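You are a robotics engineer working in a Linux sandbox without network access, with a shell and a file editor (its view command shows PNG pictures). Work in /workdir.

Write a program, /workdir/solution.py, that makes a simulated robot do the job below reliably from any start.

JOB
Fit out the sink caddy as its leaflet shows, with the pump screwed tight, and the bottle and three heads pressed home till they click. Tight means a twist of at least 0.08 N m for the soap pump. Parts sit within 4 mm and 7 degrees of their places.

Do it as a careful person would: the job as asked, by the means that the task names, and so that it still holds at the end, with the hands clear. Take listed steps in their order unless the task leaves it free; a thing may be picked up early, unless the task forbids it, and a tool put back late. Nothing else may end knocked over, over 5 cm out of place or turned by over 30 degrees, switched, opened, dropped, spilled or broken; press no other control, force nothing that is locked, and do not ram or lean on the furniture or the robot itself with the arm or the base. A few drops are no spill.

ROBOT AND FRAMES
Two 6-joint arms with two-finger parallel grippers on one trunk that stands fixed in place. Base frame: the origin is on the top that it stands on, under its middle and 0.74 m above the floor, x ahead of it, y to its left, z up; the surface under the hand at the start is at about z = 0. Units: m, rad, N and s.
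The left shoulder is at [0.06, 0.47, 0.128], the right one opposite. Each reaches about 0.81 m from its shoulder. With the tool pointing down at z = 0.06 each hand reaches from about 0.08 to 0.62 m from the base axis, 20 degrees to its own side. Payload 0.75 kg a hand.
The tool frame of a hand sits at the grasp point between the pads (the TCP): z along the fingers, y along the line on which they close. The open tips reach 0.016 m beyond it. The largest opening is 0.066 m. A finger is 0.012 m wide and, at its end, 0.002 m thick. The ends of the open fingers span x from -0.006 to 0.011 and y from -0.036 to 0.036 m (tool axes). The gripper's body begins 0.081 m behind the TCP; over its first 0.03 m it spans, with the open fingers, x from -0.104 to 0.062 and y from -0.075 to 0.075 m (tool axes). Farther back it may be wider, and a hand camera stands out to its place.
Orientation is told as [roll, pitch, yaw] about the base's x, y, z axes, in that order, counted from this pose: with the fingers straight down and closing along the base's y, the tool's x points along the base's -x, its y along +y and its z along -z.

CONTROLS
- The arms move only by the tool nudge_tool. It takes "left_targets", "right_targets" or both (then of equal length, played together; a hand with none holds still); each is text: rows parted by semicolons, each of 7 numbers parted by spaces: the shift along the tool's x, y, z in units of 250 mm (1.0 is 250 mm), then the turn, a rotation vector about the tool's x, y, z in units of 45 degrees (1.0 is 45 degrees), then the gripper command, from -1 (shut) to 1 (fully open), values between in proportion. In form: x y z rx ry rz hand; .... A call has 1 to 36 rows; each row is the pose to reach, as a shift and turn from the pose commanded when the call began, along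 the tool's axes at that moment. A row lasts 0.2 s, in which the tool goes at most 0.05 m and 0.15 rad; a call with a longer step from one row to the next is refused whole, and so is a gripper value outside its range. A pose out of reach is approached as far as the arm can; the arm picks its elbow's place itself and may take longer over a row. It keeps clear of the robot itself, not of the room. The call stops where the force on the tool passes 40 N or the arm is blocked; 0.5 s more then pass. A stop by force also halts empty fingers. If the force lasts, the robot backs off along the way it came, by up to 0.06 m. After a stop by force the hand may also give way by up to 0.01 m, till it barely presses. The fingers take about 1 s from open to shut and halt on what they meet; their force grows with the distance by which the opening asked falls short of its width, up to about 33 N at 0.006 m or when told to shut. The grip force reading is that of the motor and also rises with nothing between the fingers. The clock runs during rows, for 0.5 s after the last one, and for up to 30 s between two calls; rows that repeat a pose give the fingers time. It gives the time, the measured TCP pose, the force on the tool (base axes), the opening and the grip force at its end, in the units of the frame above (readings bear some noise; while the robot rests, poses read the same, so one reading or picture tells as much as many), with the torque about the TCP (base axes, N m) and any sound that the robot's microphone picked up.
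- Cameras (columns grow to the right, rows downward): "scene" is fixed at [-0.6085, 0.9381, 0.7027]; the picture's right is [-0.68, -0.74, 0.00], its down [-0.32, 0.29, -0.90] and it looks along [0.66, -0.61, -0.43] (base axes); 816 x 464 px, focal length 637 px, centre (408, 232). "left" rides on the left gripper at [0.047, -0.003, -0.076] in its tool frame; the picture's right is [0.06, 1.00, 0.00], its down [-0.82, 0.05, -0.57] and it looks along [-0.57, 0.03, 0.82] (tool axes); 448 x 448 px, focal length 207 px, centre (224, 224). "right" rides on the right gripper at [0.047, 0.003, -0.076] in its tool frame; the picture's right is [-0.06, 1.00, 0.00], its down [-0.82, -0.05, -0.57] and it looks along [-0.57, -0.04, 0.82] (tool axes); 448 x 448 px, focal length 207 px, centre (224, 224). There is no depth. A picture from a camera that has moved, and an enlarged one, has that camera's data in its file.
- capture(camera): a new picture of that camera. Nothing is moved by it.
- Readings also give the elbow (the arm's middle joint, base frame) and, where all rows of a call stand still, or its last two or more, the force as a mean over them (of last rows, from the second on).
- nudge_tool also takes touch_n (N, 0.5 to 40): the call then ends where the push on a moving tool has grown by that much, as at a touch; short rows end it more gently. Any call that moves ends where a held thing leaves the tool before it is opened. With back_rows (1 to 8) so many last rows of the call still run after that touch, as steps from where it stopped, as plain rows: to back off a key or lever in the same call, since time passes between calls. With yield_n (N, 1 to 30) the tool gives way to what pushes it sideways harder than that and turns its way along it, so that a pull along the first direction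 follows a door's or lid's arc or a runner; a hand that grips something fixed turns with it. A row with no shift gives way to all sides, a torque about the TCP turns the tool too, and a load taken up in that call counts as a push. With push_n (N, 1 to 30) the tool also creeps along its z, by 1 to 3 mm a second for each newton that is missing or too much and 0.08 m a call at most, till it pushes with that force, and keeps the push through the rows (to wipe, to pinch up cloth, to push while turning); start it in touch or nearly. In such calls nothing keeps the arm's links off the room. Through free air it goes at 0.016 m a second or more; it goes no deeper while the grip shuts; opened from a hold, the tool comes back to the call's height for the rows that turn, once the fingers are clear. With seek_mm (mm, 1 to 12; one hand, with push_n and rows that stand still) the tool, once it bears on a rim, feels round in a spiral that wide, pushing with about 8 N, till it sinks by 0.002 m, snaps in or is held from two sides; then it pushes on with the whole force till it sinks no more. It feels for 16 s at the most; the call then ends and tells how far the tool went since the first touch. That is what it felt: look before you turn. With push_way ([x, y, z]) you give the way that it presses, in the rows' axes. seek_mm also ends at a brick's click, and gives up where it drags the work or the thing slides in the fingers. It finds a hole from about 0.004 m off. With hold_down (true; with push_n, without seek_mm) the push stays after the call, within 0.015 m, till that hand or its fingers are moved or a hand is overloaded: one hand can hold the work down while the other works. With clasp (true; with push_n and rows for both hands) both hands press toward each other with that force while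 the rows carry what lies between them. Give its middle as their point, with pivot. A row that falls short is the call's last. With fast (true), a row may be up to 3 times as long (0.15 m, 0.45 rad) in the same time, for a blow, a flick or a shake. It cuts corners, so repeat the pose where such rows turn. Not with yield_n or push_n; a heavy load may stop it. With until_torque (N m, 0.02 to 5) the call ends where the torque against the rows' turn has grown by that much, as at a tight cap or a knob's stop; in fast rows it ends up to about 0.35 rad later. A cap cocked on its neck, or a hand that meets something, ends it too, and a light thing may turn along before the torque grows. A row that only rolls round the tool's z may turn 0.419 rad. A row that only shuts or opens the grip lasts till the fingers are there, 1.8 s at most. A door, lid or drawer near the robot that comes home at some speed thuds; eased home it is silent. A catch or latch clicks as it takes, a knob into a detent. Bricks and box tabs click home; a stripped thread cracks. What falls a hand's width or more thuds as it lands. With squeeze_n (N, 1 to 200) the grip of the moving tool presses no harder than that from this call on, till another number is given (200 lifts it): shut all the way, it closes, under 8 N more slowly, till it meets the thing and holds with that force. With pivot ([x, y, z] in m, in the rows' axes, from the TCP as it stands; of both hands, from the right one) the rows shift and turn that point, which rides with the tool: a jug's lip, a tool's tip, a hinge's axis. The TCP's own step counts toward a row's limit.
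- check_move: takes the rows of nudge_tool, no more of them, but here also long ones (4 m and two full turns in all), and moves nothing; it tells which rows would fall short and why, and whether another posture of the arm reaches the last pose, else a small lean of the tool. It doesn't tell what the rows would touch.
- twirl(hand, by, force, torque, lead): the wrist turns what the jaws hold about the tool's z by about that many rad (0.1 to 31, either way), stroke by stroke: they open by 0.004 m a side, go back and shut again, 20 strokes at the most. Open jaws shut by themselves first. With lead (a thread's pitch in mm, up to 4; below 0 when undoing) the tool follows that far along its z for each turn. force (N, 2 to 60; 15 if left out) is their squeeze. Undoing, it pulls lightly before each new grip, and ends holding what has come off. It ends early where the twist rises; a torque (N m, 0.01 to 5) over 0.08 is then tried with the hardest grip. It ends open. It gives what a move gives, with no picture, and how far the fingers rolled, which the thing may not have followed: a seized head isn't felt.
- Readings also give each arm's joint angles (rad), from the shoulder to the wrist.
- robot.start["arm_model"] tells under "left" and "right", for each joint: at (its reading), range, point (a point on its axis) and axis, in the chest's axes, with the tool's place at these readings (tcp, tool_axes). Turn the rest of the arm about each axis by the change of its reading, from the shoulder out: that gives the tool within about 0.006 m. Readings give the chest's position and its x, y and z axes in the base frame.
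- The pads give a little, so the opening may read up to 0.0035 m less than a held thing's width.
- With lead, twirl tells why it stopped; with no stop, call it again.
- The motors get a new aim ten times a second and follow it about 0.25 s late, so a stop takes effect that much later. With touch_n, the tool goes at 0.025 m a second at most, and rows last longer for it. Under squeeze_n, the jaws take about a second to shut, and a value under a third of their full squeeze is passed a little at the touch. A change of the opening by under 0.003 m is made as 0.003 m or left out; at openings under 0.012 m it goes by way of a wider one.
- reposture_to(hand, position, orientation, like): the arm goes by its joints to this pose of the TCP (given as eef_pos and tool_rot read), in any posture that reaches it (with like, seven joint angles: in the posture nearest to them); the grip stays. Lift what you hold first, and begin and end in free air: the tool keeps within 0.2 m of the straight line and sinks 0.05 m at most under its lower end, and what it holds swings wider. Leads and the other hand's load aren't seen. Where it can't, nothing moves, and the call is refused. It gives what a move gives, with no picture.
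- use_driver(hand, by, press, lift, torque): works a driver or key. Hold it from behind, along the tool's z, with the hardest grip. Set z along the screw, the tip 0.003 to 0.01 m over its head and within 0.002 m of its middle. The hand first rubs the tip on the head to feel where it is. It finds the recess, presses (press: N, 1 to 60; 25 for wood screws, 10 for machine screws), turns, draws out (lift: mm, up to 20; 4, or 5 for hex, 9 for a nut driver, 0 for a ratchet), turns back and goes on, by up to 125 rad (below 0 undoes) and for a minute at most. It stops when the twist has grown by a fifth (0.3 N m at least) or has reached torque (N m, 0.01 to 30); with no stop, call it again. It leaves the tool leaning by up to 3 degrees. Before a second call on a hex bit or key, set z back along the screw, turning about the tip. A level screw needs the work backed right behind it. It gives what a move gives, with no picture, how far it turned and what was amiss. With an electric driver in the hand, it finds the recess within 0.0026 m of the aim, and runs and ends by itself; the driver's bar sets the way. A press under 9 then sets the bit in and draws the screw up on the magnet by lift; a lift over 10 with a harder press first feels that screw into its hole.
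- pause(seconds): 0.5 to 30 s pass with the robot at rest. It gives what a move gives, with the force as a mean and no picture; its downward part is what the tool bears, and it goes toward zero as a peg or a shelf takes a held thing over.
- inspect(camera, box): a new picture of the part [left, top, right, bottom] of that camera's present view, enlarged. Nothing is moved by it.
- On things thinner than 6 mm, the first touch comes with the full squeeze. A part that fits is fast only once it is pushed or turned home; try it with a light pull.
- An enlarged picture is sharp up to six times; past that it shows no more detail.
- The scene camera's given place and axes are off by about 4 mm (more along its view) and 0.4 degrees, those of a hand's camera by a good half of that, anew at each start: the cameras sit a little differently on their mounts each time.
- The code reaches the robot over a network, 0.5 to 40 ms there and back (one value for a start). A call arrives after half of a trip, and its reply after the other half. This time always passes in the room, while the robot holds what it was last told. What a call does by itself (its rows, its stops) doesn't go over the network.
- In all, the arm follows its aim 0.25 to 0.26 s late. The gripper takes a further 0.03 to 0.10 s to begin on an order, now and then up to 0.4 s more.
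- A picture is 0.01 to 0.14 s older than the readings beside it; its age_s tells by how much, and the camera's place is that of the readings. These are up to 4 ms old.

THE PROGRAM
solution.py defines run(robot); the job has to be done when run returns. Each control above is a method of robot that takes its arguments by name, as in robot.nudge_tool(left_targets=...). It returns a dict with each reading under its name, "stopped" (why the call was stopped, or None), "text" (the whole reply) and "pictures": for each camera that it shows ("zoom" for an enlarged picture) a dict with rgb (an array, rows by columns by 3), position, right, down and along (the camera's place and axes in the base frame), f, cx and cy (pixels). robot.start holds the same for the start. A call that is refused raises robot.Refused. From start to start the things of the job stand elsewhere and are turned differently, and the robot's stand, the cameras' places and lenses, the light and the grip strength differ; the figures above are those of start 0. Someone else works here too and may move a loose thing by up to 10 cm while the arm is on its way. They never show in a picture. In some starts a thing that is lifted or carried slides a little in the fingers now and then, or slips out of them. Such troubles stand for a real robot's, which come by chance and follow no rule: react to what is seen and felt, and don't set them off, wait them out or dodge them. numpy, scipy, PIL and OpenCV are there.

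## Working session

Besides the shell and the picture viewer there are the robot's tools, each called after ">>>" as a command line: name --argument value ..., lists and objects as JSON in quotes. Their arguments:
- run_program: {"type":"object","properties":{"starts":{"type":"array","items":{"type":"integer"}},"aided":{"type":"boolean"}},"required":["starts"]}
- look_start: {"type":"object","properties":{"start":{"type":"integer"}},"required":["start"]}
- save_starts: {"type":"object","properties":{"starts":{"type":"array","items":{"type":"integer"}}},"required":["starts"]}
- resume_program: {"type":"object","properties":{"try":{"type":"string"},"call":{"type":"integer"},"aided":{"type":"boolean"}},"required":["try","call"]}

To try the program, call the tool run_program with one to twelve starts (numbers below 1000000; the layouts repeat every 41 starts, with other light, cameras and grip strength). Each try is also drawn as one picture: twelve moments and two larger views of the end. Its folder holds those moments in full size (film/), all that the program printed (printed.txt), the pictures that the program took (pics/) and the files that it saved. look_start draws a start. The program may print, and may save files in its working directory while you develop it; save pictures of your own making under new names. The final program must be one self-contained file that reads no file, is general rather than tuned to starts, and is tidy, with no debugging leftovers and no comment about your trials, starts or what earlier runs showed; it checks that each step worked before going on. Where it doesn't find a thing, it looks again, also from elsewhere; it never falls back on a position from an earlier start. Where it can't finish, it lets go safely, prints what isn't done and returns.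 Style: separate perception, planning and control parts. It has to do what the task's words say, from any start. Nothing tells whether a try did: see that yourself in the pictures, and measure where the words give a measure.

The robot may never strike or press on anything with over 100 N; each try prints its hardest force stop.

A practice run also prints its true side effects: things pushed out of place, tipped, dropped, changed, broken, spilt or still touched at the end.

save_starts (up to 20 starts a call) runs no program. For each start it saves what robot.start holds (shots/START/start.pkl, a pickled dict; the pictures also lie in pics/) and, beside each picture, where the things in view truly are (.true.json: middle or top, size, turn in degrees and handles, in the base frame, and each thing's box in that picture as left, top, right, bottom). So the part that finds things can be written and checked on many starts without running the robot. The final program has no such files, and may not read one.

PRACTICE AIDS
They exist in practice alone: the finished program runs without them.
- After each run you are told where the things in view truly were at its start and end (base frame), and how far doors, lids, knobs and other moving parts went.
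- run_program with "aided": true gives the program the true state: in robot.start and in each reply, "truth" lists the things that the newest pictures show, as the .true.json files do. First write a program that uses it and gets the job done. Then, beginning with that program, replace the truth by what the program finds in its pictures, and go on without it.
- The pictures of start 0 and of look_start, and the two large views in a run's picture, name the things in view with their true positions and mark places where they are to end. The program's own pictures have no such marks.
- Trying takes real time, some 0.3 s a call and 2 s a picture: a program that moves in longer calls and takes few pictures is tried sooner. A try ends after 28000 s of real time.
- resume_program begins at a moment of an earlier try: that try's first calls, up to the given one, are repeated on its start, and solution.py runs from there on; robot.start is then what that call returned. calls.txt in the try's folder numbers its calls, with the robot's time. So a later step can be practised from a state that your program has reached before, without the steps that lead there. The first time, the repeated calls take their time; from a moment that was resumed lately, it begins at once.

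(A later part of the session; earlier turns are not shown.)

```bash
cd /workdir && cat dev/src/85_skills.py dev/src/90_job.py
```

```text
# ======================================================================================
# Control: picking up, setting down and fitting
# ======================================================================================

CIRCLING = np.array([[0.5 * np.cos(k * 60 * DEG), 0.5 * np.sin(k * 60 * DEG), -1] for k in range(12)] + [-UP] * 2)


class Stuck(Trouble):
    """A part does not go in, although everything is where it was thought to be."""


class Fitter(Explorer):
    """The skills of the job. Each raises Trouble when what it sees or feels is not as planned."""

    def view_of(self, hand, shape, T):
        outline = apply(T, shape.centre + 1.15 * (shape.points - shape.centre))
        return [self.rig.close_up(self.rig.station(hand.side), outline)]

    def check(self, guess, name, views):
        SHOW(name, guess, views, self)  #DEV
        if guess.support < 0.55:
            raise Trouble(f"the {name} is not where it was expected")

    def look_at(self, hand, thing, reach):
        """Refines the pose of a thing that rests on the table or stands in another."""
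        views = self.view_of(hand, thing.shape, thing.pose)
        guess = self.world.refine(thing, views, self.blockers(thing), reach)
        self.check(guess, thing.name, views)
        self.world.put(thing, guess.pose)

    def load_guess(self, hand, shift_doubt, turn_doubt, slide=0.0, turn=0.0):
        """The part in the hand; it can only slide and turn between the pads."""
        load, tool = hand.load, hand.tool
        prior = certainty((shift_doubt, 0.5 * MM, shift_doubt), (1.5 * DEG, turn_doubt, 1.5 * DEG), tool[:3, :3])
        T = raised(tool, -slide) @ shift(z=10 * MM) @ spin(1, turn) @ shift(z=-10 * MM) @ load.pose
        return Guess(load.part.shape, T, prior, apply(inverse(load.pose), 10 * MM * UP))

    def look_at_load(self, hand):
        """Checks that the part is still in the hand and finds how it sits there."""
        part = hand.load.part
        if not hand.holds():
            raise Trouble(f"the {part.name} has slipped out of the fingers")
        views, best = self.view_of(hand, part.shape, hand.tool @ hand.load.pose), None
        for slide, turn in itertools.product((0, 7 * MM, 14 * MM), np.array([0, -12, 12, -25, 25]) * DEG):
            if best is None or best.support < 0.75:
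                guess = self.load_guess(hand, 2 * MM, 4 * DEG, slide, turn)
                fit([guess], views, narrowing(6 * MM), self.blockers(part))
                best = guess if best is None or guess.support > best.support + 0.05 else best
        self.check(best, part.name + " in the hand", views)
        hand.load.pose = inverse(hand.tool) @ best.pose

    def close_in(self, hand, part, stance):
        """Takes the open fingers from the hover to both sides of the part."""
        self.rig.slide(hand, backed(part.pose @ stance.hold.tool, 30 * MM, stance.upward))
        self.look_at(hand, part, 3 * MM)
        self.rig.grip(hand, stance.hold.gap)
        self.ease_in(hand, part.pose @ stance.hold.tool, stance.upward)

    def ease_in(self, hand, tool, upward):
        for distance, rounds in ((18 * MM, 2), (4 * MM, 1), (0, 3)):
            miss = self.rig.ease(hand, backed(tool, distance, upward), rounds, 1 * MM)
        LOG("   eased in", miss * 1e3, hand.force)  #DEV
        if length(miss) > 5 * MM:
            raise Trouble("the fingers met something on their way in")

    def grasp(self, hand, part, hold, T):
        """Shuts the fingers on the part that stands at T."""
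        self.rig.grip(hand, 0, part.kind.squeeze)
        LOG("   grasp gap", hand.gap)  #DEV
        if not 0.8 * hold.width - 2 * MM < hand.gap < hold.width + 2 * MM:
            raise Trouble(f"the fingers did not get hold of the {part.name}")
        held = inverse(hand.tool) @ T
        held[1, 3] -= apply(held, apply(hold.tool, 10 * MM * UP))[1]
        hand.load = Load(part, hold, held, hand.gap)

    def approach(self, part, stance):
        """Brings a hand's open fingers to both sides of a part; returns the hand."""
        hand = self.rig.hands[stance.side]
        self.go(self.rig.other(hand), PARKED)
        part.pose = stance.place
        self.remap()
        self.go_to(hand, backed(stance.tool, HOVER, stance.upward))
        if part.rider_of is self.world.block:
            self.look_at(hand, part.rider_of, 6 * MM)
        self.look_at(hand, part, 6 * MM)
        self.close_in(hand, part, stance)
        return hand

    def take(self, part, stance):
        hand = self.approach(part, stance)
        self.grasp(hand, part, stance.hold, part.pose)
        part.pose = part.rider_of = part.packed = None
        self.remap()
        return hand

    def pick(self, part, stance):
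        lift = self.lift_for(part)
        hand = self.take(part, stance)
        self.rig.slide(hand, raised(hand.tool, lift))
        self.look_at_load(hand)

    def lift_for(self, part):
        return 25 * MM + (part.entry if part.rider_of is part.parent else 20 * MM * bool(part.rider_of))

    def tool_for(self, hand, place):
        return place @ inverse(hand.load.pose)

    def let_go(self, hand, stance, carrier):
        """Opens the hand and draws it back; the part stays on the carrier (None for the table)."""
        part = hand.load.part
        part.pose, part.rider_of = hand.tool @ hand.load.pose, carrier
        self.withdraw(hand, stance)

    def withdraw(self, hand, stance):
        hand.load = None
        self.rig.grip(hand, stance.hold.gap)
        self.rig.slide(hand, backed(hand.tool, HOVER, stance.upward))
        self.rig.grip(hand, OPEN)
        self.remap()

    def set_down(self, hand, stance):
        part = hand.load.part
        self.go_to(hand, self.tool_for(hand, raised(stance.place, 25 * MM)))
        self.look_at_load(hand)
        for height, rounds in ((6 * MM, 1), (2 * MM, 2), (-1.5 * MM, 1)):
            miss = self.rig.ease(hand, self.tool_for(hand, raised(stance.place, height)), rounds)
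        LOG("   set down miss", miss * 1e3, hand.force)  #DEV
        self.let_go(hand, stance, None)
        part.pose = stance.place
        self.look_at(hand, part, 6 * MM)

    def hand_over(self, giver, giving, taking):
        part, taker = giver.load.part, self.rig.other(giver)
        self.go(taker, PARKED)
        self.go_to(giver, self.tool_for(giver, giving.place))
        self.look_at_load(giver)
        T = giver.tool @ giver.load.pose
        self.go_to(taker, backed(T @ taking.hold.tool, 2 * HOVER, 0))
        for distance, reach in ((HOVER, 5 * MM), (30 * MM, 3 * MM)):
            self.rig.slide(taker, backed(T @ taking.hold.tool, distance, 0))
            views = self.view_of(taker, part.shape, T)
            guess = Guess(part.shape, T, certainty(reach / 2, 1.5 * DEG))
            fit([guess], views, narrowing(reach), self.blockers(part))
            self.check(guess, part.name + " in the other hand", views)
            T = guess.pose
        self.rig.grip(taker, taking.hold.gap)
        self.ease_in(taker, T @ taking.hold.tool, 0)
        self.grasp(taker, part, taking.hold, T)
        self.withdraw(giver, giving)
        self.rig.slide(giver, backed(giver.tool, HOVER / 2, 0))
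        self.look_at_load(taker)
        self.go(giver, PARKED)

    def watch(self, hand, points, tools):
        """Takes the other hand to where it sees the points, clear of this one at these tool poses."""
        watcher = self.rig.other(hand)
        centres, radii = arm_balls(hand.arm, np.vstack([hand.q, hand.arm.solve(np.array(tools))[0]]))
        space = Space(watcher.arm, self.terrain, (centres.reshape(-1, 3), np.tile(radii, len(centres)) + 0.025))
        blockers = Solids.joined([POLE.solids, arm_solids(hand.arm, hand.q, hand.gap), *self.blockers()])
        self.go(watcher, best_view(space, watcher.q, points, blockers, (hand.tool @ hand.arm.mount)[:3, 3]))

    def site_views(self, hand, part, T):
        """Both hand cameras' views of the caddy and of the part, which is about at T. If the caddy
        has shifted, the model follows it."""
        caddy = self.world.caddy
        site = np.vstack([apply(place, part.shape.points) for place in (T, self.world.seat_of(part))])
        targets = np.vstack([site + 12 * MM, site - 12 * MM]), apply(caddy.pose, CADDY.points * 1.1)
        stations = [self.rig.station(h.side) for h in (hand, self.rig.other(hand))]
        views = [self.rig.close_up(station, points) for station in stations for points in targets]
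        guess = refit(caddy, caddy.pose, views[1::2], self.blockers(caddy), 9 * MM)
        self.check(guess, caddy.name, views[1::2])
        self.world.put(caddy, guess.pose)
        return views

    def fit_site(self, views, part, guess, reach):
        """Fits the part's guess, its parent and the caddy at once, as the first camera's arm reckons them."""
        parent, caddy = part.parent, self.world.caddy
        guesses = {caddy: Guess(CADDY, caddy.pose, certainty((reach, reach, 0.7 * MM), (0.15 * DEG, 0.15 * DEG, 7 * reach)))}
        if parent is not caddy:
            guesses[parent] = Guess(parent.shape, parent.pose, certainty((reach / 2, reach / 2, 1 * MM), 2 * DEG))
        guesses[part] = guess
        fit(list(guesses.values()), views, narrowing(reach), self.blockers(*guesses),
            {views[-1].station: certainty(1 * MM, 0.15 * DEG)})
        for thing, fitted in guesses.items():
            self.check(fitted, thing.name, views)
        self.world.put(caddy, levelled(guesses[caddy].pose))
        if parent is not caddy:
            self.world.put(parent, guesses[parent].pose)

    def offer(self, hand, stance):
        """Brings the held part to just over its seat; returns its pose when seated."""
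        part = hand.load.part
        variant = inverse(self.world.seat_of(part)) @ stance.place
        self.go_to(hand, self.tool_for(hand, raised(stance.place, part.entry + 15 * MM)))
        self.look_at_load(hand)
        rim = apply(self.world.seat_of(part), ring(part.entry + 6 * MM, 0.03, count=12))
        self.watch(hand, rim, [stance.tool, backed(stance.tool, HOVER, stance.upward)])
        guess = self.load_guess(hand, 1.5 * MM, 3 * DEG)
        self.fit_site(self.site_views(hand, part, guess.pose), part, guess, 4 * MM)
        hand.load.pose = inverse(hand.tool) @ guess.pose
        return self.world.seat_of(part) @ variant

    def height_over(self, hand, place):
        return (hand.tool @ hand.load.pose)[2, 3] - place[2, 3]

    def bear_on(self, hand, place, lead, forces):
        """Bears on the lower end of the held part, aimed at the place from lead below where it is."""
        shape, there = hand.load.part.shape, raised(place, self.height_over(hand, place) - lead)
        end = apply(there, shape.centre * UP) - shape.centre * UP
        self.rig.bear(hand, self.tool_for(hand, there), end, forces)
        LOG("   bear", round(-forces[-1][2], 1), ((hand.tool @ hand.load.pose)[:3, 3] - place[:3, 3]) * 1e3, hand.force, hand.gap)  #DEV

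    def sink(self, hand, place):
        """Lets the held part down with a light, circling push till it stops; returns its height."""
        height, stalls = self.height_over(hand, place), 0
        while stalls < (4 if height > 3 * MM else 1) and height > -4 * MM:
            if not stalls and 20 * MM < height < hand.load.part.entry - 5 * MM:
                self.bear_on(hand, place, min(height - 18 * MM, 7 * MM), 3 * CIRCLING[-8:])
            else:
                self.bear_on(hand, place, 2 * MM, (3 + 1.5 * stalls) * CIRCLING)
            stalls = stalls + 1 if self.height_over(hand, place) > height - 0.8 * MM else 0
            height = self.height_over(hand, place)
        return height

    def press(self, hand, place):
        """Pushes the held part home, harder and harder, till it clicks."""
        force = 12
        while not self.rig.clicked and force < 80 and hand.force[2] < 33 and self.height_over(hand, place) > -4 * MM:
            try:
                self.bear_on(hand, place, 0, np.array([-force * UP] * 4))
            except Trouble:
                return
            force += 7

    def push_home(self, hand, place):
        """Takes the held part, which has entered or is about to, to its seat."""
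        part = hand.load.part
        self.rig.clicked, part.rider_of = False, part.parent
        if self.sink(hand, place) > 9 * MM:
            self.rig.slide(hand, self.tool_for(hand, raised(place, part.entry + 15 * MM)), 0.04)
            part.rider_of = None
            raise Stuck(f"the {part.name} does not go in")
        if part.fastening == "click":
            self.press(hand, place)
        self.bear_on(hand, place, 0, np.array([-UP] * 3))
        SNAP(self, hand, "down")  #DEV

    def insert(self, hand, stance):
        part = hand.load.part
        place = self.offer(hand, stance)
        for height, rounds in ((8 * MM, 1), (4 * MM, 5), (0, 1), (-3 * MM, 1)):
            self.rig.ease(hand, self.tool_for(hand, raised(place, part.entry + height)), rounds)
            LOG("   at", round(height * 1e3, 1), ((hand.tool @ hand.load.pose)[:3, 3] - place[:3, 3]) * 1e3, hand.force)  #DEV
        self.push_home(hand, place)
        self.let_go(hand, stance, part.parent)

    def screw(self, part, stance):
        """Turns the part down its thread till it is tight."""
        hand = self.approach(part, stance)
        tight = any(self.rig.twirl(hand, by=5.0, force=20, torque=0.15, lead=1.5) for _ in range(5))
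        self.withdraw(hand, stance)
        return hand, tight

    def verify(self, hand, part):
        """Looks at a part in or on its parent; returns how far it is off its seat."""
        views = self.site_views(hand, part, part.pose)
        guess = self.world.find_over_seat(part, views, self.blockers(part))
        guess = Guess(part.shape, guess.pose, certainty(2 * MM, 3 * DEG))
        self.fit_site(views, part, guess, 4 * MM)
        self.world.put(part, guess.pose)
        self.remap()
        LOG("   misfit", np.array(self.world.misfit(part)) / [MM, MM, DEG])  #DEV
        return self.world.misfit(part)


# ======================================================================================
# The job
# ======================================================================================

ATTEMPTS = 10
ATTEMPTS = 3  #DEV


class Job(Fitter):
    """Takes the parts in the leaflet's order, checks each and copes with what goes wrong."""

    def __init__(self, robot):
        super().__init__(robot)
        self.shunned, self.step = {}, None

    def route(self, part):
        self.remap(part)
        spaces = {hand.side: Space(hand.arm, self.terrain, arm_balls(self.rig.other(hand).arm, PARKED))
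                  for hand in self.hands}
        route = Route(spaces, part, self.world.seat_of(part), self.shunned)
        self.remap()
        return route

    def attempt(self, purpose, stance):
        """Notes the step that is being tried, so that another is preferred if it fails."""
        self.step = (purpose, stance.side, stance.hold)
        LOG("  ", purpose, stance.side, "lean", round(np.degrees(np.arccos(min(1, -stance.tool[2, 2])))), "up", stance.upward, "cost", round(stance.cost, 2), stance.tool[:3, 3] * 1e3)  #DEV
        return stance

    def bring(self, part):
        """Takes the part, by as many changes of grip as it needs, into its seat. Returns the hand."""
        for _ in range(8):
            hand = next((hand for hand in self.hands if hand.load), None)
            if hand is None:
                self.pick(part, self.attempt("pick", self.route(part).from_rest()))
                checkpoint(self, "picked")  #DEV
                continue
            purpose, stance = self.route(part).from_hand(hand.side, hand.load.hold)
            if purpose == "seat":
                self.insert(hand, self.attempt(purpose, stance))
                return hand
            if purpose == "table":
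                self.set_down(hand, self.attempt(purpose, stance))
            else:
                self.hand_over(hand, self.attempt(purpose, stance[0]), stance[1])
        raise Trouble(f"the {part.name} did not get to its place")

    def settle(self, part):
        """Takes hold of a part that stands in its parent and pushes it home. Returns the hand."""
        stance = self.attempt("seat", self.route(part).in_place())
        seats = self.world.seat_of(part) @ part.kind.symmetries
        place = seats[np.argmax(np.trace(inverse(stance.place) @ seats, axis1=1, axis2=2))]
        hand = self.take(part, stance)
        self.push_home(hand, place)
        self.let_go(hand, stance, part.parent)
        return hand

    def fit_part(self, part):
        """One try at fitting a part; it counts as fitted once it is seen to sit right."""
        if part.pose is None and not any(hand.load for hand in self.hands):
            raise Trouble(f"the {part.name} was not found")
        hand = self.settle(part) if part.rider_of is part.parent else self.bring(part)
        fast = self.rig.clicked or part.fastening is None
        checkpoint(self, "released")  #DEV
        height, aside, angle = self.verify(hand, part)
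        if part.fastening == "screw" and height < 9 * MM:
            hand, fast = self.screw(part, self.attempt("turn", self.route(part).for_turning()))
            height, aside, angle = self.verify(hand, part)
        slack = 1.6 if part.fastening and part.kind.turns == ROUND else 1.0
        part.fitted = fast and abs(height) < 2 * MM * slack and aside < 3.2 * MM and angle < 5.5 * DEG * slack

    def retreat(self):
        """Lets go of all that is not safely held and takes both hands out of the way."""
        for hand in self.hands:
            if hand.load and hand.load.part.rider_of:
                hand.load.part.pose, hand.load = hand.tool @ hand.load.pose, None
            if not hand.holds():
                hand.load = None
                self.rig.grip(hand, min(hand.gap + 10 * MM, OPEN))
        for hand in sorted(self.hands, key=lambda hand: -hand.tool[2, 3]):
            with suppress(Trouble):
                self.rig.slide(hand, raised(hand.tool, np.clip(0.17 - hand.tool[2, 3], 0.02, 0.08)), 0.05)
            self.go(hand, PARKED)
            if not hand.load:
                self.rig.grip(hand, OPEN)

    def prepare(self):
        self.rise()
        self.take_stock(self.get_bearings())

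    def finish(self, part):
        self.shunned, lost_track = {}, False
        for _ in range(ATTEMPTS):
            self.step = None
            try:
                if lost_track:
                    self.retreat()
                    self.take_stock(self.overviews())
                    lost_track = False
                checkpoint(self, part.name)  #DEV
                self.fit_part(part)
                if part.fitted:
                    return
                raise Stuck(f"the {part.name} does not sit right yet")
            except Trouble as trouble:
                print(f"Trying again: {trouble}.")
                LOG("TROUBLE", self.rig.robot.n, trouble)  #DEV
                lost_track = not isinstance(trouble, Stuck)
                self.shunned[self.step] = self.shunned.get(self.step, 0.0) + 0.5
        raise Trouble(f"the {part.name} could not be fitted")

    def work(self):
        try:
            self.prepare()
            for part in self.world.parts:
                if not part.fitted:
                    self.finish(part)
        except Trouble as trouble:
            print(f"Giving up: {trouble}.")
        with suppress(Trouble):
            self.retreat()
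        undone = [part.name for part in self.world.parts if not part.fitted]
        print("Not done: " + ", ".join(undone) + "." if undone else "All parts are fitted.")


def run(robot):
    cv2.setNumThreads(1)
    Job(robot).work()
```

```bash
cd /workdir && cat dev/src/20_kinematics.py dev/src/30_vision.py dev/src/35_calibration.py
```

```text
class Kinematics:
    """One arm's geometry: a waist, two links in an upright plane and a three-axis wrist.
    base, offsets and mount hold what calibration finds; they start out as the robot tells."""

    def __init__(self, side, start):
        model = start["arm_model"][side]
        points, angles = np.array(model["point"]), model["at"]
        self.sign = np.sign(model["axis"][0][2])
        self.limits = np.delete(model["range"], 2, axis=0).T
        self.shoulder = points[1] + start["chest position"]
        upper = points[3] - points[1]
        self.upper, self.fore = length(upper), length(points[5] - points[3])
        self.hand = length(np.array(model["tcp"]) - points[5])
        self.crook = np.arctan2(length(upper[:2]), upper[2]) - angles[1]
        self.told_base = pose(None, self.shoulder)
        self.told_mount = inverse(read_pose(start, side)) @ camera_pose(start["pictures"][side])
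        self.set_errors(np.zeros(18))

    def set_errors(self, errors):
        self.errors = errors
        self.base, self.offsets = nudged(self.told_base, errors[:6]), errors[6:12]
        self.mount = nudged(self.told_mount, errors[12:])

    def chain(self, base, q):
        q, s = np.moveaxis(np.asarray(q), -1, 0), self.sign
        upper = base @ spin(2, s * q[0]) @ spin(1, q[1] + self.crook)
        fore = upper @ shift(z=self.upper) @ spin(1, q[2] - self.crook)
        wrist = fore @ shift(z=self.fore) @ spin(2, s * q[3]) @ spin(1, q[4])
        return upper, fore, wrist, wrist @ spin(2, s * q[5]) @ shift(z=self.hand)

    def links(self, q):
        """True frames of upper arm, forearm, wrist and tool at these joint readings."""
        return self.chain(self.base, q + self.offsets)

    def tool(self, q):
        return self.links(q)[3]

    def told_tool(self, q):
        """The tool's pose as the robot itself reckons it."""
        return self.chain(self.told_base, q)[3]

    def axes(self, q):
        """The six joints' directions and a point on each."""
        upper, fore, wrist, tool = self.links(q)
        waist = self.sign * self.base[:3, 2] + np.zeros_like(tool[..., :3, 2])
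        ways = [waist, upper[..., :3, 1], upper[..., :3, 1], self.sign * fore[..., :3, 2], wrist[..., :3, 1],
                self.sign * tool[..., :3, 2]]
        return np.stack(ways, -2), np.stack([T[..., :3, 3] for T in (upper, upper, fore, fore, wrist, wrist)], -2)

    def jacobian(self, q, point=None):
        ways, origins = self.axes(q)
        point = self.tool(q)[:3, 3] if point is None else point
        return np.vstack([np.cross(ways, point - origins).T, ways.T])

    def droop(self, q):
        """How far each joint sags off its command, and how far friction lets it lag either way."""
        upper, fore, _, tool = self.links(q)
        ways, origins = self.axes(q)
        masses = ((0.8, apply(upper, 0.2 * UP), 2), (0.75, apply(fore, 0.17 * UP), 3),
                  (0.9, apply(tool, [-0.012, 0, -0.12]), 6))
        torque = sum(np.sum(ways * np.cross(point[..., None, :] - origins, -9.81 * mass * UP), -1)
                     * (np.arange(6) < borne) for mass, point, borne in masses)
        return (torque * [0, 2.5, 2.2, 13, 5, 0] * 1e-3,
                (np.abs(torque) * [0, 1.3, 1.8, 0, 0, 0] + [2.2, 3.0, 0.6, 3.5, 3.5, 3.0]) * 1e-3)

    def solve(self, T):
        """Joint readings that truly bring the tool to T (a pose or a stack), and how much room
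        (rad) is left to the nearest limit or singular posture; negative if out of reach."""
        T = inverse(self.base) @ T
        wrist = T[..., :3, 3] - self.hand * T[..., :3, 2]
        heading = np.arctan2(wrist[..., 1], wrist[..., 0])
        cosine = (length(wrist) ** 2 - self.upper ** 2 - self.fore ** 2) / (2 * self.upper * self.fore)
        bend = np.arccos(np.clip(cosine, -1, 1))
        out = length(wrist[..., :2])
        lean = np.arctan2(out, wrist[..., 2]) \
            - np.arctan2(self.fore * np.sin(bend), self.upper + self.fore * np.cos(bend))
        M = spin(1, -lean - bend) @ spin(2, -heading) @ T
        s = self.sign
        q = np.stack([s * heading, lean - self.crook, bend + self.crook,
                      s * np.arctan2(M[..., 1, 2], M[..., 0, 2]), np.arccos(np.clip(M[..., 2, 2], -1, 1)),
                      s * np.arctan2(M[..., 2, 1], -M[..., 2, 0])], -1) - self.offsets
        room = np.minimum(q - self.limits[0], self.limits[1] - q).min(-1)
        awkward = np.minimum.reduce([bend - 0.2, q[..., 4] - 0.25, 2.3 - np.abs(q[..., 3]),
                                     2.0 - np.abs(heading), 5 * (out - 0.12), lean + 0.45])
        return q, np.minimum(room, awkward)

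    def reach(self, poses, near=None):
        """Joint readings for a stack of poses that are to be passed in turn, starting from near."""
        q, room = self.solve(poses)
        if room.min() < -0.03 or np.abs(np.diff(q, axis=0, prepend=q[:1] if near is None else near[None])).max() > 0.6:
            raise Trouble("a pose is out of the arm's reach")
        return q

    def joints(self, reading, side):
        """The joint readings, refined with the finer reading of the tool's pose."""
        q = np.delete(reading[side + "_joint angles"], 2)
        miss = twist_between(self.told_tool(q), read_pose(reading, side))
        weights = np.array([1e4, 1e4, 1e4, 2e3, 2e3, 2e3])
        J = self.jacobian(q) * weights[:, None]
        return q + np.linalg.solve(J.T @ J + np.eye(6) * 3e5, J.T @ (miss * weights))


def read_pose(reading, side):
    roll, pitch, yaw = reading[side + "_tool_rot"]
    return shift(*reading[side + "_eef_pos"]) @ spin(2, yaw) @ spin(1, pitch) @ spin(0, roll) @ DOWNWARD


def camera_pose(picture):
    u, _, v = np.linalg.svd(np.c_[picture["right"], picture["down"], picture["along"]])
    return pose(u @ v, picture["position"])


def finger_poses(tool, gap):
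    """Frames of both fingers; the second is the mirror image of the first."""
    return tool @ shift(y=gap / 2), tool @ np.diag([1.0, -1, 1, 1]) @ shift(y=gap / 2)


UPPER_ARM = Shape([corners(*[(x, y, z) for x, z in ((-30, 0), (30, 0), (-85, 320), (25, 335)) for y in (-35, 35)])])
FOREARM = Shape([box((-28, 28), (-35, 35), (-30, 325))])
FOOT = Shape([loft((-128, 110), (-118, 110)), loft((-118, 72), (-70, 72)), loft((-70, 55), (30, 55)),
              box((-200, -40), (-120, 120), (-128, -50))])
POLE = Shape([loft((0, 56), (30, 56), (95, 45)), corners(*[(x + dx, y, z) for x, z in ((0, 90), (-190, 650))
                                                 for dx in (-25, 25) for y in (-25, 25)])])


def arm_solids(kinematics, q, gap):
    """What one arm hides from the cameras."""
    upper, fore, _, tool = kinematics.links(q)
    groups = [FINGER.solids.placed(T, 0.7 * MM) for T in finger_poses(tool, gap)]
    groups += [shape.solids.placed(T, 2 * MM) for shape, T in
               ((PALM, tool), (UPPER_ARM, upper), (FOREARM, fore), (FOOT, kinematics.base))]
    return Solids.joined(groups)


# ======================================================================================
# Perception: pictures, edges and the fitting of shapes
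# ======================================================================================

@dataclass(eq=False)
class Station:
    """A camera standing still, with the state of the robot at that time."""
    camera: str
    joints: dict
    gaps: dict
    pose: np.ndarray = None
    robot: Solids = None


class View:
    """One picture, plain or enlarged, from a station."""

    def __init__(self, station, picture):
        self.station = station
        self.rgb = np.ascontiguousarray(picture["rgb"][..., :3])
        self.focal = picture["f"]
        self.centre = np.array([picture["cx"], picture["cy"]]) - 0.5
        self.size = np.array(self.rgb.shape[1::-1])

    @property
    def eye(self):
        return self.station.pose[:3, 3]

    def project(self, points, camera=None):
        """Pixel places and depths of points in the base frame."""
        camera = self.station.pose if camera is None else camera
        local = (points - camera[:3, 3]) @ camera[:3, :3]
        depth = np.maximum(local[..., 2], 1e-4)
        return self.centre + self.focal * local[..., :2] / depth[..., None], depth

    def rays(self, pixels):
        local = np.c_[(pixels - self.centre) / self.focal, np.ones(len(pixels))]
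        return local @ self.station.pose[:3, :3].T

    def holds(self, pixels, border=3):
        return np.all((pixels >= border) & (pixels <= self.size - 1 - border), axis=-1)

    def shows(self, points, blockers=()):
        """Which points are in the picture and hidden neither by the robot nor by the blockers."""
        seen = self.holds(self.project(points)[0])
        for solids in (self.station.robot, *blockers):
            seen[seen] = ~solids.hide(points[seen], self.eye)
        return seen

    def pixel_size(self, point):
        return self.project(point)[1] / self.focal

    def contrast(self, blur):
        """Brightness and two colour differences, smoothed."""
        mix = np.array([[0.3, 0.45, 0.25], [0.9, -0.9, 0], [-0.35, -0.35, 0.7]], np.float32)
        return cv2.GaussianBlur(cv2.transform(self.rgb.astype(np.float32), mix), (0, 0), blur)


def lookup(image, pixels, border=cv2.BORDER_CONSTANT):
    """The image's values at pixel places of any array shape."""
    places = pixels.astype(np.float32).reshape(-1, pixels.shape[-2], 2)
    values = [cv2.remap(image, places[i:i + 30000], None, cv2.INTER_LINEAR, borderMode=border)
              for i in range(0, len(places), 30000)]
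    return np.concatenate(values).reshape(pixels.shape[:-1] + image.shape[2:])


def edges_near(view, pixels, normals, reach):
    """Up to three edges across each pixel within reach (px): their offsets and merits."""
    step = np.maximum(0.5, reach / 14)
    typical = float(np.median(step))
    stride = max(1.0, typical)
    across = np.arange(-16, 17) * step[:, None]
    sideways = normals[:, None, ::-1] * [-1, 1] * (np.arange(-2, 3) * stride)[:, None]
    places = pixels[:, None, None] + sideways[:, :, None] + (across[..., None] * normals[:, None])[:, None]
    patch = lookup(view.contrast(max(0.7, 0.7 * typical)), places, cv2.BORDER_REPLICATE)
    profile = patch.mean(1)
    slope = length(profile[:, 2:] - profile[:, :-2]) / (2 * step[:, None])
    skew = length(patch[:, 3:].mean(1) - patch[:, :2].mean(1))[:, 1:-1] / (3 * stride)
    before, here, after = slope[:, :-2], slope[:, 1:-1], slope[:, 2:]
    strength = np.where((here > before) & (here >= after), (here - 1.5 * skew[:, 1:-1]) * stride, 0)
    best = np.argsort(-strength, 1)[:, :3]
    before, here, after, strength = (np.take_along_axis(a, best, 1) for a in (before, here, after, strength))
    peak = 0.5 * (before - after) / np.minimum(before - 2 * here + after, -1e-6)
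    strength = np.maximum(strength - 0.8, 0)
    merit = strength / (0.5 * strength + 0.5 * strength[:, :1] + 2.0)
    return (best - 14 + np.clip(peak, -0.5, 0.5)) * step[:, None], merit


def certainty(shift_doubt, turn_doubt, axes=np.eye(3)):
    """The information matrix of a pose with these standard deviations along and about axes."""
    frame = np.kron(np.eye(2), axes)
    doubts = np.r_[np.ones(3) * shift_doubt, np.ones(3) * turn_doubt]
    return frame @ np.diag(doubts ** -2.0) @ frame.T


def on_table(shift_doubt, turn_doubt):
    return certainty((shift_doubt, shift_doubt, 0.02 * MM), (1e-4, 1e-4, turn_doubt))


@dataclass(eq=False)
class Guess:
    """A shape's pose while it is being fitted. prior tells how sure the first pose is, for
    shifts of the pivot (own frame) and turns about it. Fitting fills in the rest."""
    shape: Shape
    pose: np.ndarray
    prior: np.ndarray
    pivot: np.ndarray = None
    support: float = 0.0
    seen: float = 0.0
    doubt: np.ndarray = None

    def __post_init__(self):
        self.pivot = self.shape.centre if self.pivot is None else np.asarray(self.pivot, float)
        self.first = self.frame  #DEV

    @property
    def frame(self):
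        return self.pose @ shift(*self.pivot)

    def spread(self, point):
        """The largest standard deviation of a point (own frame) in any direction."""
        lever = np.c_[np.eye(3), np.cross(np.eye(3), self.pose[:3, :3] @ (point - self.pivot)).T]
        return np.sqrt(np.linalg.eigvalsh(lever @ self.doubt @ lever.T)[-1])


class Match:
    """The edges of one guess in one view, each with the picture's edges near it."""

    def __init__(self, guess, view, blockers, reach):
        self.guess, self.view = guess, view
        self.spacing = max(2 * MM, 3 * view.pixel_size(guess.frame[:3, 3]), guess.shape.radius / 45)
        points, ways = guess.shape.outline(guess.pose, view.eye, self.spacing)
        seen = view.shows(apply(guess.pose, points), blockers)
        self.points, ways = points[seen], ways[seen]
        if len(self.points):
            self.pixels, depth = view.project(apply(guess.pose, self.points))
            ahead = view.project(apply(guess.pose, self.points + 1e-4 * ways))[0]
            self.normals = unit(ahead - self.pixels)[:, ::-1] * [-1, 1]
            self.scale = depth / view.focal
            self.offsets, self.merits = edges_near(view, self.pixels, self.normals, reach / self.scale)

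    def pull(self, width):
        """Per sample: the miss (m), how well it is matched, its standard deviation, the point
        and the direction in which moving the point changes the miss."""
        camera = self.view.station.pose
        points = apply(self.guess.pose, self.points)
        pixels = self.view.project(points)[0]
        misses = (self.offsets - np.sum((pixels - self.pixels) * self.normals, 1)[:, None]) \
            * self.scale[:, None]
        noise = np.hypot(0.45 * self.scale, 0.25 * MM)
        weights = self.merits * np.exp(-0.5 * (misses / np.maximum(width, 1.2 * noise)[:, None]) ** 2)
        total = weights.sum(1)
        depthwise = -np.sum(self.normals * (pixels - self.view.centre), 1) / self.view.focal
        return (np.sum(weights * misses, 1) / (total + 1e-9), total / (total + 0.12),
                np.maximum(noise, width), points, np.c_[self.normals, depthwise] @ camera[:3, :3].T)


def fit(guesses, views, reaches, blockers=(), loose=None):
    """Moves the guesses, and the stations in loose (station: prior), till the edges agree.
    Each of the reaches is one round with edges sought that far. Returns, per loose station,
    the information that the pictures gave about it."""
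    loose = loose or {}
    slots = {item: slice(6 * i, 6 * i + 6) for i, item in enumerate([*guesses, *loose])}
    priors = {**{g: g.prior for g in guesses}, **loose}
    frame = lambda item: item.pose if item in loose else item.frame
    origins = {item: frame(item) for item in slots}
    for reach in reaches:
        solids = {g: g.shape.solids.placed(g.pose, 0.7 * MM) for g in guesses}
        matches = [Match(g, view, [*blockers, *(solids[o] for o in guesses if o is not g)], reach)
                   for g in guesses for view in views]
        matches = [m for m in matches if len(m.points)]
        for width in reach * np.array([0.5, 0.4, 0.3, 0.25, 0.2]):
            evidence, push = np.zeros((6 * len(slots),) * 2), np.zeros(6 * len(slots))
            for match in matches:
                miss, matched, noise, points, ways = match.pull(width)
                J = np.zeros((len(miss), len(push)))
                for item, sign in ((match.guess, 1), (match.view.station, -1)):
                    if item in slots:
                        J[:, slots[item]] = sign * np.c_[ways, np.cross(points - frame(item)[:3, 3], ways)]
                weighted = J.T * (0.3 * matched / noise ** 2)
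                evidence += weighted @ J
                push += weighted @ miss
            total = evidence.copy()
            for item, slot in slots.items():
                total[slot, slot] += priors[item]
                push[slot] -= priors[item] @ twist_between(origins[item], frame(item))
            step = np.linalg.solve(total, push)
            for item, slot in slots.items():
                moved = nudged(frame(item), step[slot])
                item.pose = moved if item in loose else moved @ shift(*-item.pivot)
    doubt = np.linalg.inv(total)
    for g in guesses:
        marks = [(m.pull(0.5 * MM)[1], m.spacing) for m in matches if m.guess is g]
        g.seen = sum(len(a) * spacing for a, spacing in marks)
        g.support = sum(np.sum(a > 0.5) * spacing for a, spacing in marks) / max(g.seen, 1e-9)
        g.doubt = doubt[slots[g], slots[g]]
    return {station: evidence[slots[station], slots[station]] for station in loose}


# ======================================================================================
# Perception: finding the caddy and calibrating the arms on it
# ======================================================================================

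FIXED = certainty(1e-6, 1e-6)


def grain_of(image, blur):
    """Direction of the edges as (cos, sin) of its double angle, spread over blur pixels."""
    gx, gy = (cv2.Sobel(image, -1, *d, scale=1 / 8) for d in ((1, 0), (0, 1)))
    xx, yy, xy = (cv2.transform(a * b, np.ones((1, 3))) for a, b in ((gx, gx), (gy, gy), (gx, gy)))
    power = xx + yy
    scale = 1 / (0.3 * power + 0.7 * cv2.dilate(power, np.ones((3, 3))) + 3)
    return cv2.GaussianBlur(np.dstack([(yy - xx) * scale, -2 * xy * scale]), (0, 0), blur) * min(max(blur, 1), 3)


def match_caddy(view, centre, span, yaws):
    """The best fit of the caddy's top in a plan view made from the picture: merit and pose."""
    cell, half = 3 * MM, 54
    x, y = (centre[i] + cell * np.arange(-int(span[i] / cell) - half, int(span[i] / cell) + half + 1) for i in (0, 1))
    pixels, depth = view.project(np.stack(np.broadcast_arrays(x, y[:, None], RIM), -1))
    plan = lookup(view.contrast(0.7), pixels, cv2.BORDER_REPLICATE)
    grain = grain_of(plan, 1.6) * (view.holds(pixels) & (depth > 0.05))[..., None].astype(np.float32)
    points, ways = CADDY.outline(np.eye(4), UP, cell)
    points, ways = points[points[:, 2] > RIM / 2], ways[points[:, 2] > RIM / 2]
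    weights = np.where(np.abs(points[:, 1]) < 40 * MM, 1.0, 0.5)
    best = (0.0, None)
    for yaw in yaws:
        columns, rows = np.round(apply(spin(2, yaw), points)[:, :2] / cell + half).astype(int).T
        angle = 2 * (np.arctan2(ways[:, 1], ways[:, 0]) + yaw)
        template = np.zeros((2 * half + 1, 2 * half + 1, 2), np.float32)
        np.add.at(template, (rows, columns), np.c_[np.cos(angle), np.sin(angle)] * weights[:, None] / weights.sum())
        _, merit, _, (i, j) = cv2.minMaxLoc(cv2.matchTemplate(np.clip(grain, -0.5, 0.5), template, cv2.TM_CCORR))
        if merit > best[0]:
            best = (merit, shift(x[i + half], y[j + half]) @ spin(2, yaw))
    return best


@dataclass
class Sighting:
    """Where a hand camera stood in the caddy's frame at these joint readings. weight turns a
    miss (in the camera's axes) into standard deviations."""
    side: str
    q: np.ndarray
    camera: np.ndarray
    weight: np.ndarray


def sight_caddy(views, caddy, reaches):
    """Fits the camera of these views to the caddy; None if the edges do not agree."""
    station = views[0].station
    told = station.pose
    guess = Guess(CADDY, caddy, FIXED)
    slack = (reaches[0] / (12 * MM)) ** 1.6
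    information = fit([guess], views, reaches, loose={station: certainty(20 * MM * slack, 4 * DEG * slack)})[station]
    camera, station.pose = station.pose, told
    if guess.support < 0.62 or guess.seen < 0.7:
        return None
    axes = np.kron(np.eye(2), camera[:3, :3])
    doubt = np.linalg.inv(axes.T @ information @ axes + np.eye(6)) + np.linalg.inv(certainty(0.25 * MM, 0.05 * DEG))
    return Sighting(station.camera, station.joints[station.camera], inverse(caddy) @ camera,
                    np.linalg.inv(np.linalg.cholesky(doubt)))


def find_caddy(overviews):
    """The caddy's pose according to the overview that shows it best, or None."""
    matches = [(*match_caddy(views[0], (0.3, 0), (0.24, 0.38), np.arange(72) * 5 * DEG), views) for views in overviews]
    for merit, caddy, views in sorted(matches, key=lambda match: -match[0])[:5]:
        sighting = sight_caddy(views, caddy, np.array([12, 8, 5, 3, 2]) * MM) if merit > 0.1 else None
        if sighting:
            return caddy
    return None


def locate_on_caddy(views, caddy, trusted):
    """A sighting from these views; the caddy is searched for unless the camera's pose is trusted."""
    sighting = sight_caddy(views, caddy, np.array([6, 4, 2.5, 1.5]) * MM) if trusted else None
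    if sighting is None:
        yaws = np.arctan2(caddy[1, 0], caddy[0, 0]) + np.arange(-4, 5) * 2.5 * DEG
        merit, near = match_caddy(views[0], caddy[:2, 3], (0.08, 0.08), yaws)
        if merit > 0.1:
            sighting = sight_caddy(views, near, np.array([12, 8, 5, 3, 2, 1.5]) * MM)
    return sighting


def calibrate(arms, sightings, caddy):
    """Sets the errors of both arms so that they explain the sightings. Returns the caddy's pose
    and each sighting's miss in standard deviations."""
    expected = np.tile([5 * MM] * 3 + [0.01] * 3 + [0.03] * 6 + [2 * MM] * 3 + [0.005] * 3, 2)
    told = {side: [s for s in sightings if s.side == side] for side in SIDES}

    def misses(values):
        found = []
        placed = nudged(caddy, np.array([values[36], values[37], 0, 0, 0, values[38]]))
        for side, errors in zip(SIDES, values[:36].reshape(2, 18)):
            arms[side].set_errors(errors)
            if told[side]:
                cameras = arms[side].tool(np.array([s.q for s in told[side]])) @ arms[side].mount
                gaps = inverse(cameras) @ placed @ np.array([s.camera for s in told[side]])
                twists = np.c_[gaps[:, :3, 3], gaps[:, 2, 1], gaps[:, 0, 2], gaps[:, 1, 0]]
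                found += [s.weight @ twist for s, twist in zip(told[side], twists)]
        return placed, np.array(found)

    def cost(values):
        found = misses(values)[1]
        return np.r_[(found / (1 + np.sum(found ** 2, 1, keepdims=True) / 40) ** 0.4).ravel(), values[:36] / expected]

    start = np.r_[arms["left"].errors, arms["right"].errors, 0, 0, 0]
    placed, found = misses(least_squares(cost, start, x_scale=0.01, max_nfev=25).x)
    return placed, length(found)
```

```bash
cd /workdir && cat dev/src/40_detection.py dev/src/45_world.py
```

```text
# ======================================================================================
# Perception: finding things by their colours and silhouettes
# ======================================================================================

# Each paint is a line in the space of log(R/G), log(B/G) and log(G), counted from the table's colour.
PAINTS = {"table": ((0, 0, -0.5), (0, 0, 0.4)), "white": ((0.12, 0.1, -0.45), (0.12, 0.1, 0.7)),
          "black": ((0.08, 0.07, -2.5), (0.08, 0.07, -0.85)), "tan": ((0.27, -0.13, -1), (0.24, -0.08, 0.1)),
          "yellow": ((0.2, -0.35, 0.1), (0.38, -1.3, -0.3)), "orange": ((0.48, -0.4, -0.3), (0.7, -1.3, -0.4)),
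          "red": ((0.5, 0.08, -0.4), (1.4, 0.08, -1.1)), "pink": ((0.48, 0.28, -0.4), (1.5, 0.92, -1.3)),
          "blue": ((0, 0.38, -0.55), (-0.25, 0.7, -1.1)), "sky": ((0.02, 0.2, 0.1), (-0.3, 0.4, -0.8))}
TABLE, EXPLAINED = 0, len(PAINTS)


def paint_map(view):
    """For each 2 x 2 pixels of the picture the number of the nearest paint."""
    small = cv2.resize(view.rgb.astype(np.float32), None, fx=0.5, fy=0.5, interpolation=cv2.INTER_AREA)
    red, green, blue = np.moveaxis(np.log(cv2.GaussianBlur(small, (0, 0), 0.5) + 8), -1, 0)
    colour = np.dstack([red - green, blue - green, green])
    table = (2 * green - red - blue > 0.15) & (np.abs(red - blue) < 0.3) & (green > 4)
    colour -= np.median(colour[table], 0) if table.mean() > 0.04 else np.float32([-0.16, -0.08, 4.95])
    scale = np.float32([1, 1, 0.15])
    gaps = []
    for first, last in np.float32(list(PAINTS.values())) * scale:
        offset, run = colour * scale - first, last - first
        gaps.append(length(offset - np.clip(offset @ run / (run @ run), 0, 1)[..., None] * run))
    return np.argmin(gaps, 0).astype(np.uint8)


@lru_cache(None)
def painted_skin(shape, paints):
    """Points on a shape, their normals, and what each paint seen there says for it (-1 to 1)."""
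    points, normals = shape.skin(shape.radius / (7 if len(shape.pieces) < 3 else 13))
    merits = np.full((len(shape.pieces), len(PAINTS) + 1), -0.5)
    merits[:, TABLE], merits[:, EXPLAINED] = -1, 0
    for merit, names in zip(merits, itertools.cycle(paints)):
        for rank, name in enumerate(names.split()):
            merit[list(PAINTS).index(name)] = 0.5 if rank else 1
    return points - 1.5 * MM * normals, normals, merits[shape.solids.distance(points).argmin(1)]


class Scan:
    """The paints in some views. What is explained (the robot, things found) is struck out."""

    def __init__(self, views):
        self.paints = {view: paint_map(view) for view in views}
        self.ground = {}
        for view, paints in self.paints.items():
            rows, columns = np.indices(np.array(paints.shape) // 2).reshape(2, -1)
            rays = view.rays(4 * np.c_[columns, rows] + 1.5)
            self.ground[view] = view.eye + rays * view.eye[2] / np.maximum(-rays[:, 2:], 0.02)
            self.strike_out(view, view.station.robot.hide(self.ground[view], view.eye))

    def strike_out(self, view, covered):
        covered = cv2.dilate(covered.reshape(len(self.paints[view]) // 2, -1).astype(np.uint8), np.ones((2, 2)))
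        self.paints[view][np.kron(covered, np.ones((2, 2), np.uint8)) > 0] = EXPLAINED

    def explain(self, shape, T, grow=3 * MM):
        solids = shape.solids.placed(T, grow)
        for view in self.facing(apply(T, shape.centre), shape.radius + grow):
            self.strike_out(view, solids.hide(self.ground[view], view.eye))

    def confine(self, edges):
        """Strikes out all that lies beyond the table."""
        for view, ground in self.ground.items():
            self.strike_out(view, ~on_the_table(ground, edges))

    def facing(self, point, radius):
        return [view for view in self.paints if view.holds(view.project(point)[0], -radius / view.pixel_size(point))
                and (point - view.eye) @ view.station.pose[:3, 2] > -radius]

    def at(self, view, pixels, image=None, outside=EXPLAINED):
        image = self.paints[view] if image is None else image
        cells = (np.clip(pixels, 0, view.size - 1) / 2).astype(int)
        return np.where(view.holds(pixels, 0), image[cells[..., 1], cells[..., 0]], outside)

    def table_edges(self):
        """The y of the table's right and left edge."""
        x, y = np.arange(0.17, 0.45, 0.01), np.arange(-0.85, 0.85, 0.005)
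        points = np.stack(np.broadcast_arrays(x[:, None], y, 0.0), -1)
        paints = np.concatenate([self.at(view, view.project(points)[0]) for view in self.paints])
        table = np.sum(paints == TABLE, 0) > 0.4 * np.sum(paints != EXPLAINED, 0) + 3
        table = np.convolve(table, np.ones(5), "same") > 2.5
        return min(y[table].min(initial=0), NARROWEST[0]), max(y[table].max(initial=0), NARROWEST[1])

    def score(self, thing, poses):
        """How much of the pictures speaks for the thing at each of the poses, and how much speaks at all."""
        points, normals, merits = painted_skin(thing.shape, thing.paints)
        placed = apply(poses, points)
        normals = normals @ np.swapaxes(poses[:, :3, :3], 1, 2)
        total, weight = np.zeros((2, len(poses)))
        for view in self.facing(placed[0].mean(0), thing.shape.radius):
            paints = self.at(view, view.project(placed)[0])
            sight = view.eye - placed
            share = np.maximum(np.sum(sight * normals, -1), 0) / np.maximum(length(sight), 0.05) ** 3
            total += np.sum(share * merits[np.arange(len(points)), paints], 1)
            weight += np.sum(share * np.where(paints == EXPLAINED, 0.1 * view.holds(view.project(placed)[0]), 1), 1)
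        return total, weight + 1e-9

    def likeness(self, thing, T):
        return np.divide(*self.score(thing, T[None]))[0]

    def seeds(self, thing, piece, height, edges):
        """Places on the table where most views show the main paint of a piece at this height."""
        x, y = np.arange(-0.06, 0.72, 5 * MM), np.arange(*edges, 5 * MM)
        points = np.stack(np.broadcast_arrays(x[:, None], y, height), -1)
        paint = list(PAINTS).index(thing.paints[piece % len(thing.paints)].split()[0])
        paints = np.array([self.at(view, view.project(points)[0]) for view in self.paints])
        votes = np.float32(np.sum(paints == paint, 0) / (np.sum(paints != EXPLAINED, 0) + 1.0))
        size = thing.shape.solids.radii[piece] / (5 * MM)
        votes = cv2.GaussianBlur(votes, (0, 0), 0.3 * size)
        peaks = np.argwhere((votes == cv2.dilate(votes, np.ones((9, 9)))) & (votes > max(0.05, 0.45 * votes.max())))
        return [points[i, j] for i, j in sorted(peaks, key=lambda peak: -votes[tuple(peak)])[:3]]

    def climb(self, thing, heart, poses):
        """Moves each of the poses to where it scores best; returns the best few with their scores."""
        step = thing.shape.radius / 4
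        for keep in (99, 16, 10, 6, 6, 6, 6):
            moves = [shift(*step * way) for way in np.array([(0, 0), (1, 0), (-1, 0), (0, 1), (0, -1)])]
            tries = np.array(moves)[:, None] @ poses
            if keep <= 10:
                turn = [0, 0, 0, 0, 0, 1.2 * step / thing.shape.radius]
                turned = [[nudged(T @ shift(*heart), way * np.array(turn)) @ shift(*-heart) for T in poses] for way in (1, -1)]
                tries = np.concatenate([tries, turned])
            scores = self.score(thing, tries.reshape(-1, 4, 4))[0].reshape(len(tries), -1)
            order = np.argsort(-scores.max(0))[:keep]
            poses, scores = tries[scores.argmax(0)[order], order], scores.max(0)[order]
            step *= 0.7
        return poses, scores

    def search(self, thing, edges, blockers):
        """The thing's pose on the table as a fitted guess, or None."""
        shape, found = thing.shape, []
        piece = int(np.argmax([np.ptp(cloud, axis=0).prod() for cloud in shape.clouds]))
        heart = shape.solids.centres[piece]
        for rest in thing.kind.rests:
            centred = shift(*-apply(rest, heart)[:2]) @ rest
            turned = spin(2, np.arange(0, 360 / thing.kind.repeats(rest), 15) * DEG) @ centred
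            for seed in self.seeds(thing, piece, apply(rest, heart)[2], edges):
                poses, scores = self.climb(thing, heart, shift(*seed[:2]) @ turned)
                found.append((scores[0], poses[0]))
        best, merit = None, 0.0
        for score, T in sorted(found, key=lambda entry: -entry[0])[:3]:
            if score > 0.4 * max(entry[0] for entry in found):
                guess = refit(thing, T, self.facing(apply(T, shape.centre), 0), blockers, 0.15 * shape.radius, True)
                likeness = self.likeness(thing, guess.pose)
                guess.likeness = likeness  #DEV
                if likeness > 0.25 and guess.support > 0.4 and likeness + guess.support > merit:
                    best, merit = guess, likeness + guess.support
        return best


def on_the_table(points, edges):
    x, y = points[..., 0], points[..., 1]
    return (x > -0.055) & (x < 0.76) & (y > edges[0] + 8 * MM) & (y < edges[1] - 8 * MM)


def refit(thing, T, views, blockers, reach, either_way=False):
    """Fits a thing that rests on the table within reach of T; either_way also tries it end for end."""
    shape, starts = thing.shape, [T]
    if either_way and thing.kind.repeats(T) == 1:
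        middle = apply(T, shape.centre)
        starts.append(shift(*middle) @ spin(2, np.pi) @ shift(*-middle) @ T)
    guesses = [Guess(shape, start, on_table(reach, reach / shape.radius)) for start in starts]
    for guess in guesses:
        fit([guess], views, narrowing(reach), blockers)
    return max(guesses, key=lambda guess: guess.support + 0.03 * (guess is guesses[0]))


def narrowing(reach):
    return np.geomspace(max(reach, 2.5 * MM), 1.5 * MM, 3 + (reach > 5 * MM))


# ======================================================================================
# Perception: the model of the table
# ======================================================================================

SEARCH_ORDER = ("leaflet", "block", "first divider", "second divider", "bottle", "blue pad", "yellow pad",
                "red pad", "cup head", "cup handle", "dish head", "pump", "dish handle", "pump head")


def levelled(T):
    return shift(*T[:2, 3]) @ spin(2, np.arctan2(T[1, 0], T[0, 0]))


def fit_rider(thing, T, views, blockers, reach):
    """Fits a thing that stands loosely in another."""
    guess = Guess(thing.shape, T, certainty(reach / 3, (2 * DEG, 2 * DEG, 2 * DEG)), thing.shape.centre * [1, 1, 0.3])
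    fit([guess], views, narrowing(reach), blockers)
    return guess


class World:
    """Where the table ends and where each thing is; a thing in a hand or lost has no pose."""

    def __init__(self):
        self.things = kit()
        self.caddy, self.block = self.things["caddy"], self.things["block"]
        self.parts = [thing for thing in self.things.values() if thing.parent]
        self.edges = None

    def present(self, *without):
        return [thing for thing in self.things.values() if thing.pose is not None and thing not in without]

    def solids(self, *without):
        placed = [thing.shape.solids.placed(thing.pose, 0.7 * MM) for thing in self.present(*without)]
        return [Solids.joined(placed)] if placed else []

    def put(self, thing, T):
        """Notes a thing's new pose; what stands in it goes along."""
        for rider in self.present():
            if rider.rider_of is thing and thing.pose is not None:
                self.put(rider, T @ inverse(thing.pose) @ rider.pose)
        thing.pose = T

    def seat_of(self, part):
        """The part's pose when fitted: on its parent, and turned as the caddy is."""
        seat = part.parent.pose @ part.seat
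        ahead = (inverse(seat) @ self.caddy.pose)[:2, 0]
        return seat @ spin(2, np.arctan2(ahead[1], ahead[0]))

    def misfit(self, part):
        """How far the part is off its seat: upward, sideways and in angle."""
        offs = inverse(self.seat_of(part)) @ part.pose @ part.kind.symmetries
        off = offs[np.argmax(np.trace(offs, axis1=1, axis2=2))]
        away = apply(off, part.shape.centre) - part.shape.centre
        angle = angle_between(off[:3, 2], UP) if part.kind.turns == ROUND else length(vector_of(off[:3, :3]))
        return away[2], length(away[:2]), angle

    def refine(self, thing, views, blockers, reach):
        """A guess of the thing's pose near the known one."""
        return (fit_rider if thing.rider_of else refit)(thing, thing.pose, views, blockers, reach)

    def find_over_seat(self, part, views, blockers):
        """The best guess of a part that stands anywhere between its seat and its entry."""
        sunk = self.misfit(part)[0]
        best = fit_rider(part, part.pose, views, blockers, 5 * MM)
        for height in np.arange(0, part.entry + 4 * MM, 7 * MM):
            if best.support < 0.8:
                guess = fit_rider(part, raised(part.pose, height - sunk), views, blockers, 7 * MM)
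                best = max(best, guess, key=lambda guess: guess.support)
        return best

    def confirm(self, thing, scan):
        """Whether the scan shows the thing about where it was; refines its pose."""
        views, blockers = scan.facing(apply(thing.pose, thing.shape.centre), 0), self.solids(thing)
        if thing.parent and thing.rider_of is thing.parent:
            guess = self.find_over_seat(thing, views, blockers)
        else:
            guess = self.refine(thing, views, blockers, 5 * MM)
        there = guess.support > 0.6 or guess.support > 0.45 and scan.likeness(thing, guess.pose) > 0.5
        LOG("   confirm", thing.name, round(guess.support, 2), round(guess.seen, 2), round(scan.likeness(thing, guess.pose), 2))  #DEV
        if there:
            self.put(thing, guess.pose)
        return there

    def follow_caddy(self, scan, overviews):
        """Finds the caddy anew, near where it was."""
        last = self.caddy.pose
        yaws = np.arctan2(last[1, 0], last[0, 0]) + np.arange(-12, 13) * 4 * DEG
        matches = [match_caddy(views[0], last[:2, 3], (0.13, 0.13), yaws) for views in overviews]
        for merit, near in sorted(matches, key=lambda match: -match[0])[:5]:
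            if merit > 0.05:
                self.put(self.caddy, near)
                if self.confirm(self.caddy, scan):
                    return
        self.put(self.caddy, last)
        raise Trouble("the caddy was not found again")

    def seek(self, thing, scan):
        """Looks for a thing in the packing block, if it came in it, and on the table."""
        thing.rider_of = None
        if thing.packed is not None and self.block.pose is not None:
            thing.pose, thing.rider_of = self.block.pose @ thing.packed, self.block
            if not self.confirm(thing, scan):
                thing.pose = thing.rider_of = None
        if thing.pose is None:
            guess = scan.search(thing, self.edges, self.solids())
            thing.pose = guess.pose if guess else None
        if thing.pose is not None:
            scan.explain(thing.shape, thing.pose)
        LOG("   seek", thing.name, None if thing.pose is None else apply(thing.pose, thing.shape.centre) * 1e3)  #DEV

    def take_stock(self, overviews, held):
        """Confirms what was known and searches for the rest. Returns what was not found."""
        scan = Scan([view for group in overviews for view in group[1:]])
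        self.edges = self.edges or scan.table_edges()
        scan.confine(self.edges)
        if not self.confirm(self.caddy, scan):
            self.follow_caddy(scan, overviews)
        loose = [thing for thing in map(self.things.get, SEARCH_ORDER) if not thing.fitted and thing not in held]
        lost = [thing for thing in loose if thing.pose is None or not self.confirm(thing, scan)]
        for thing in lost:
            thing.pose = None
        for thing in self.present():
            scan.explain(thing.shape, thing.pose)
        for thing in lost:
            self.seek(thing, scan)
        return [thing for thing in lost if thing.pose is None]
```

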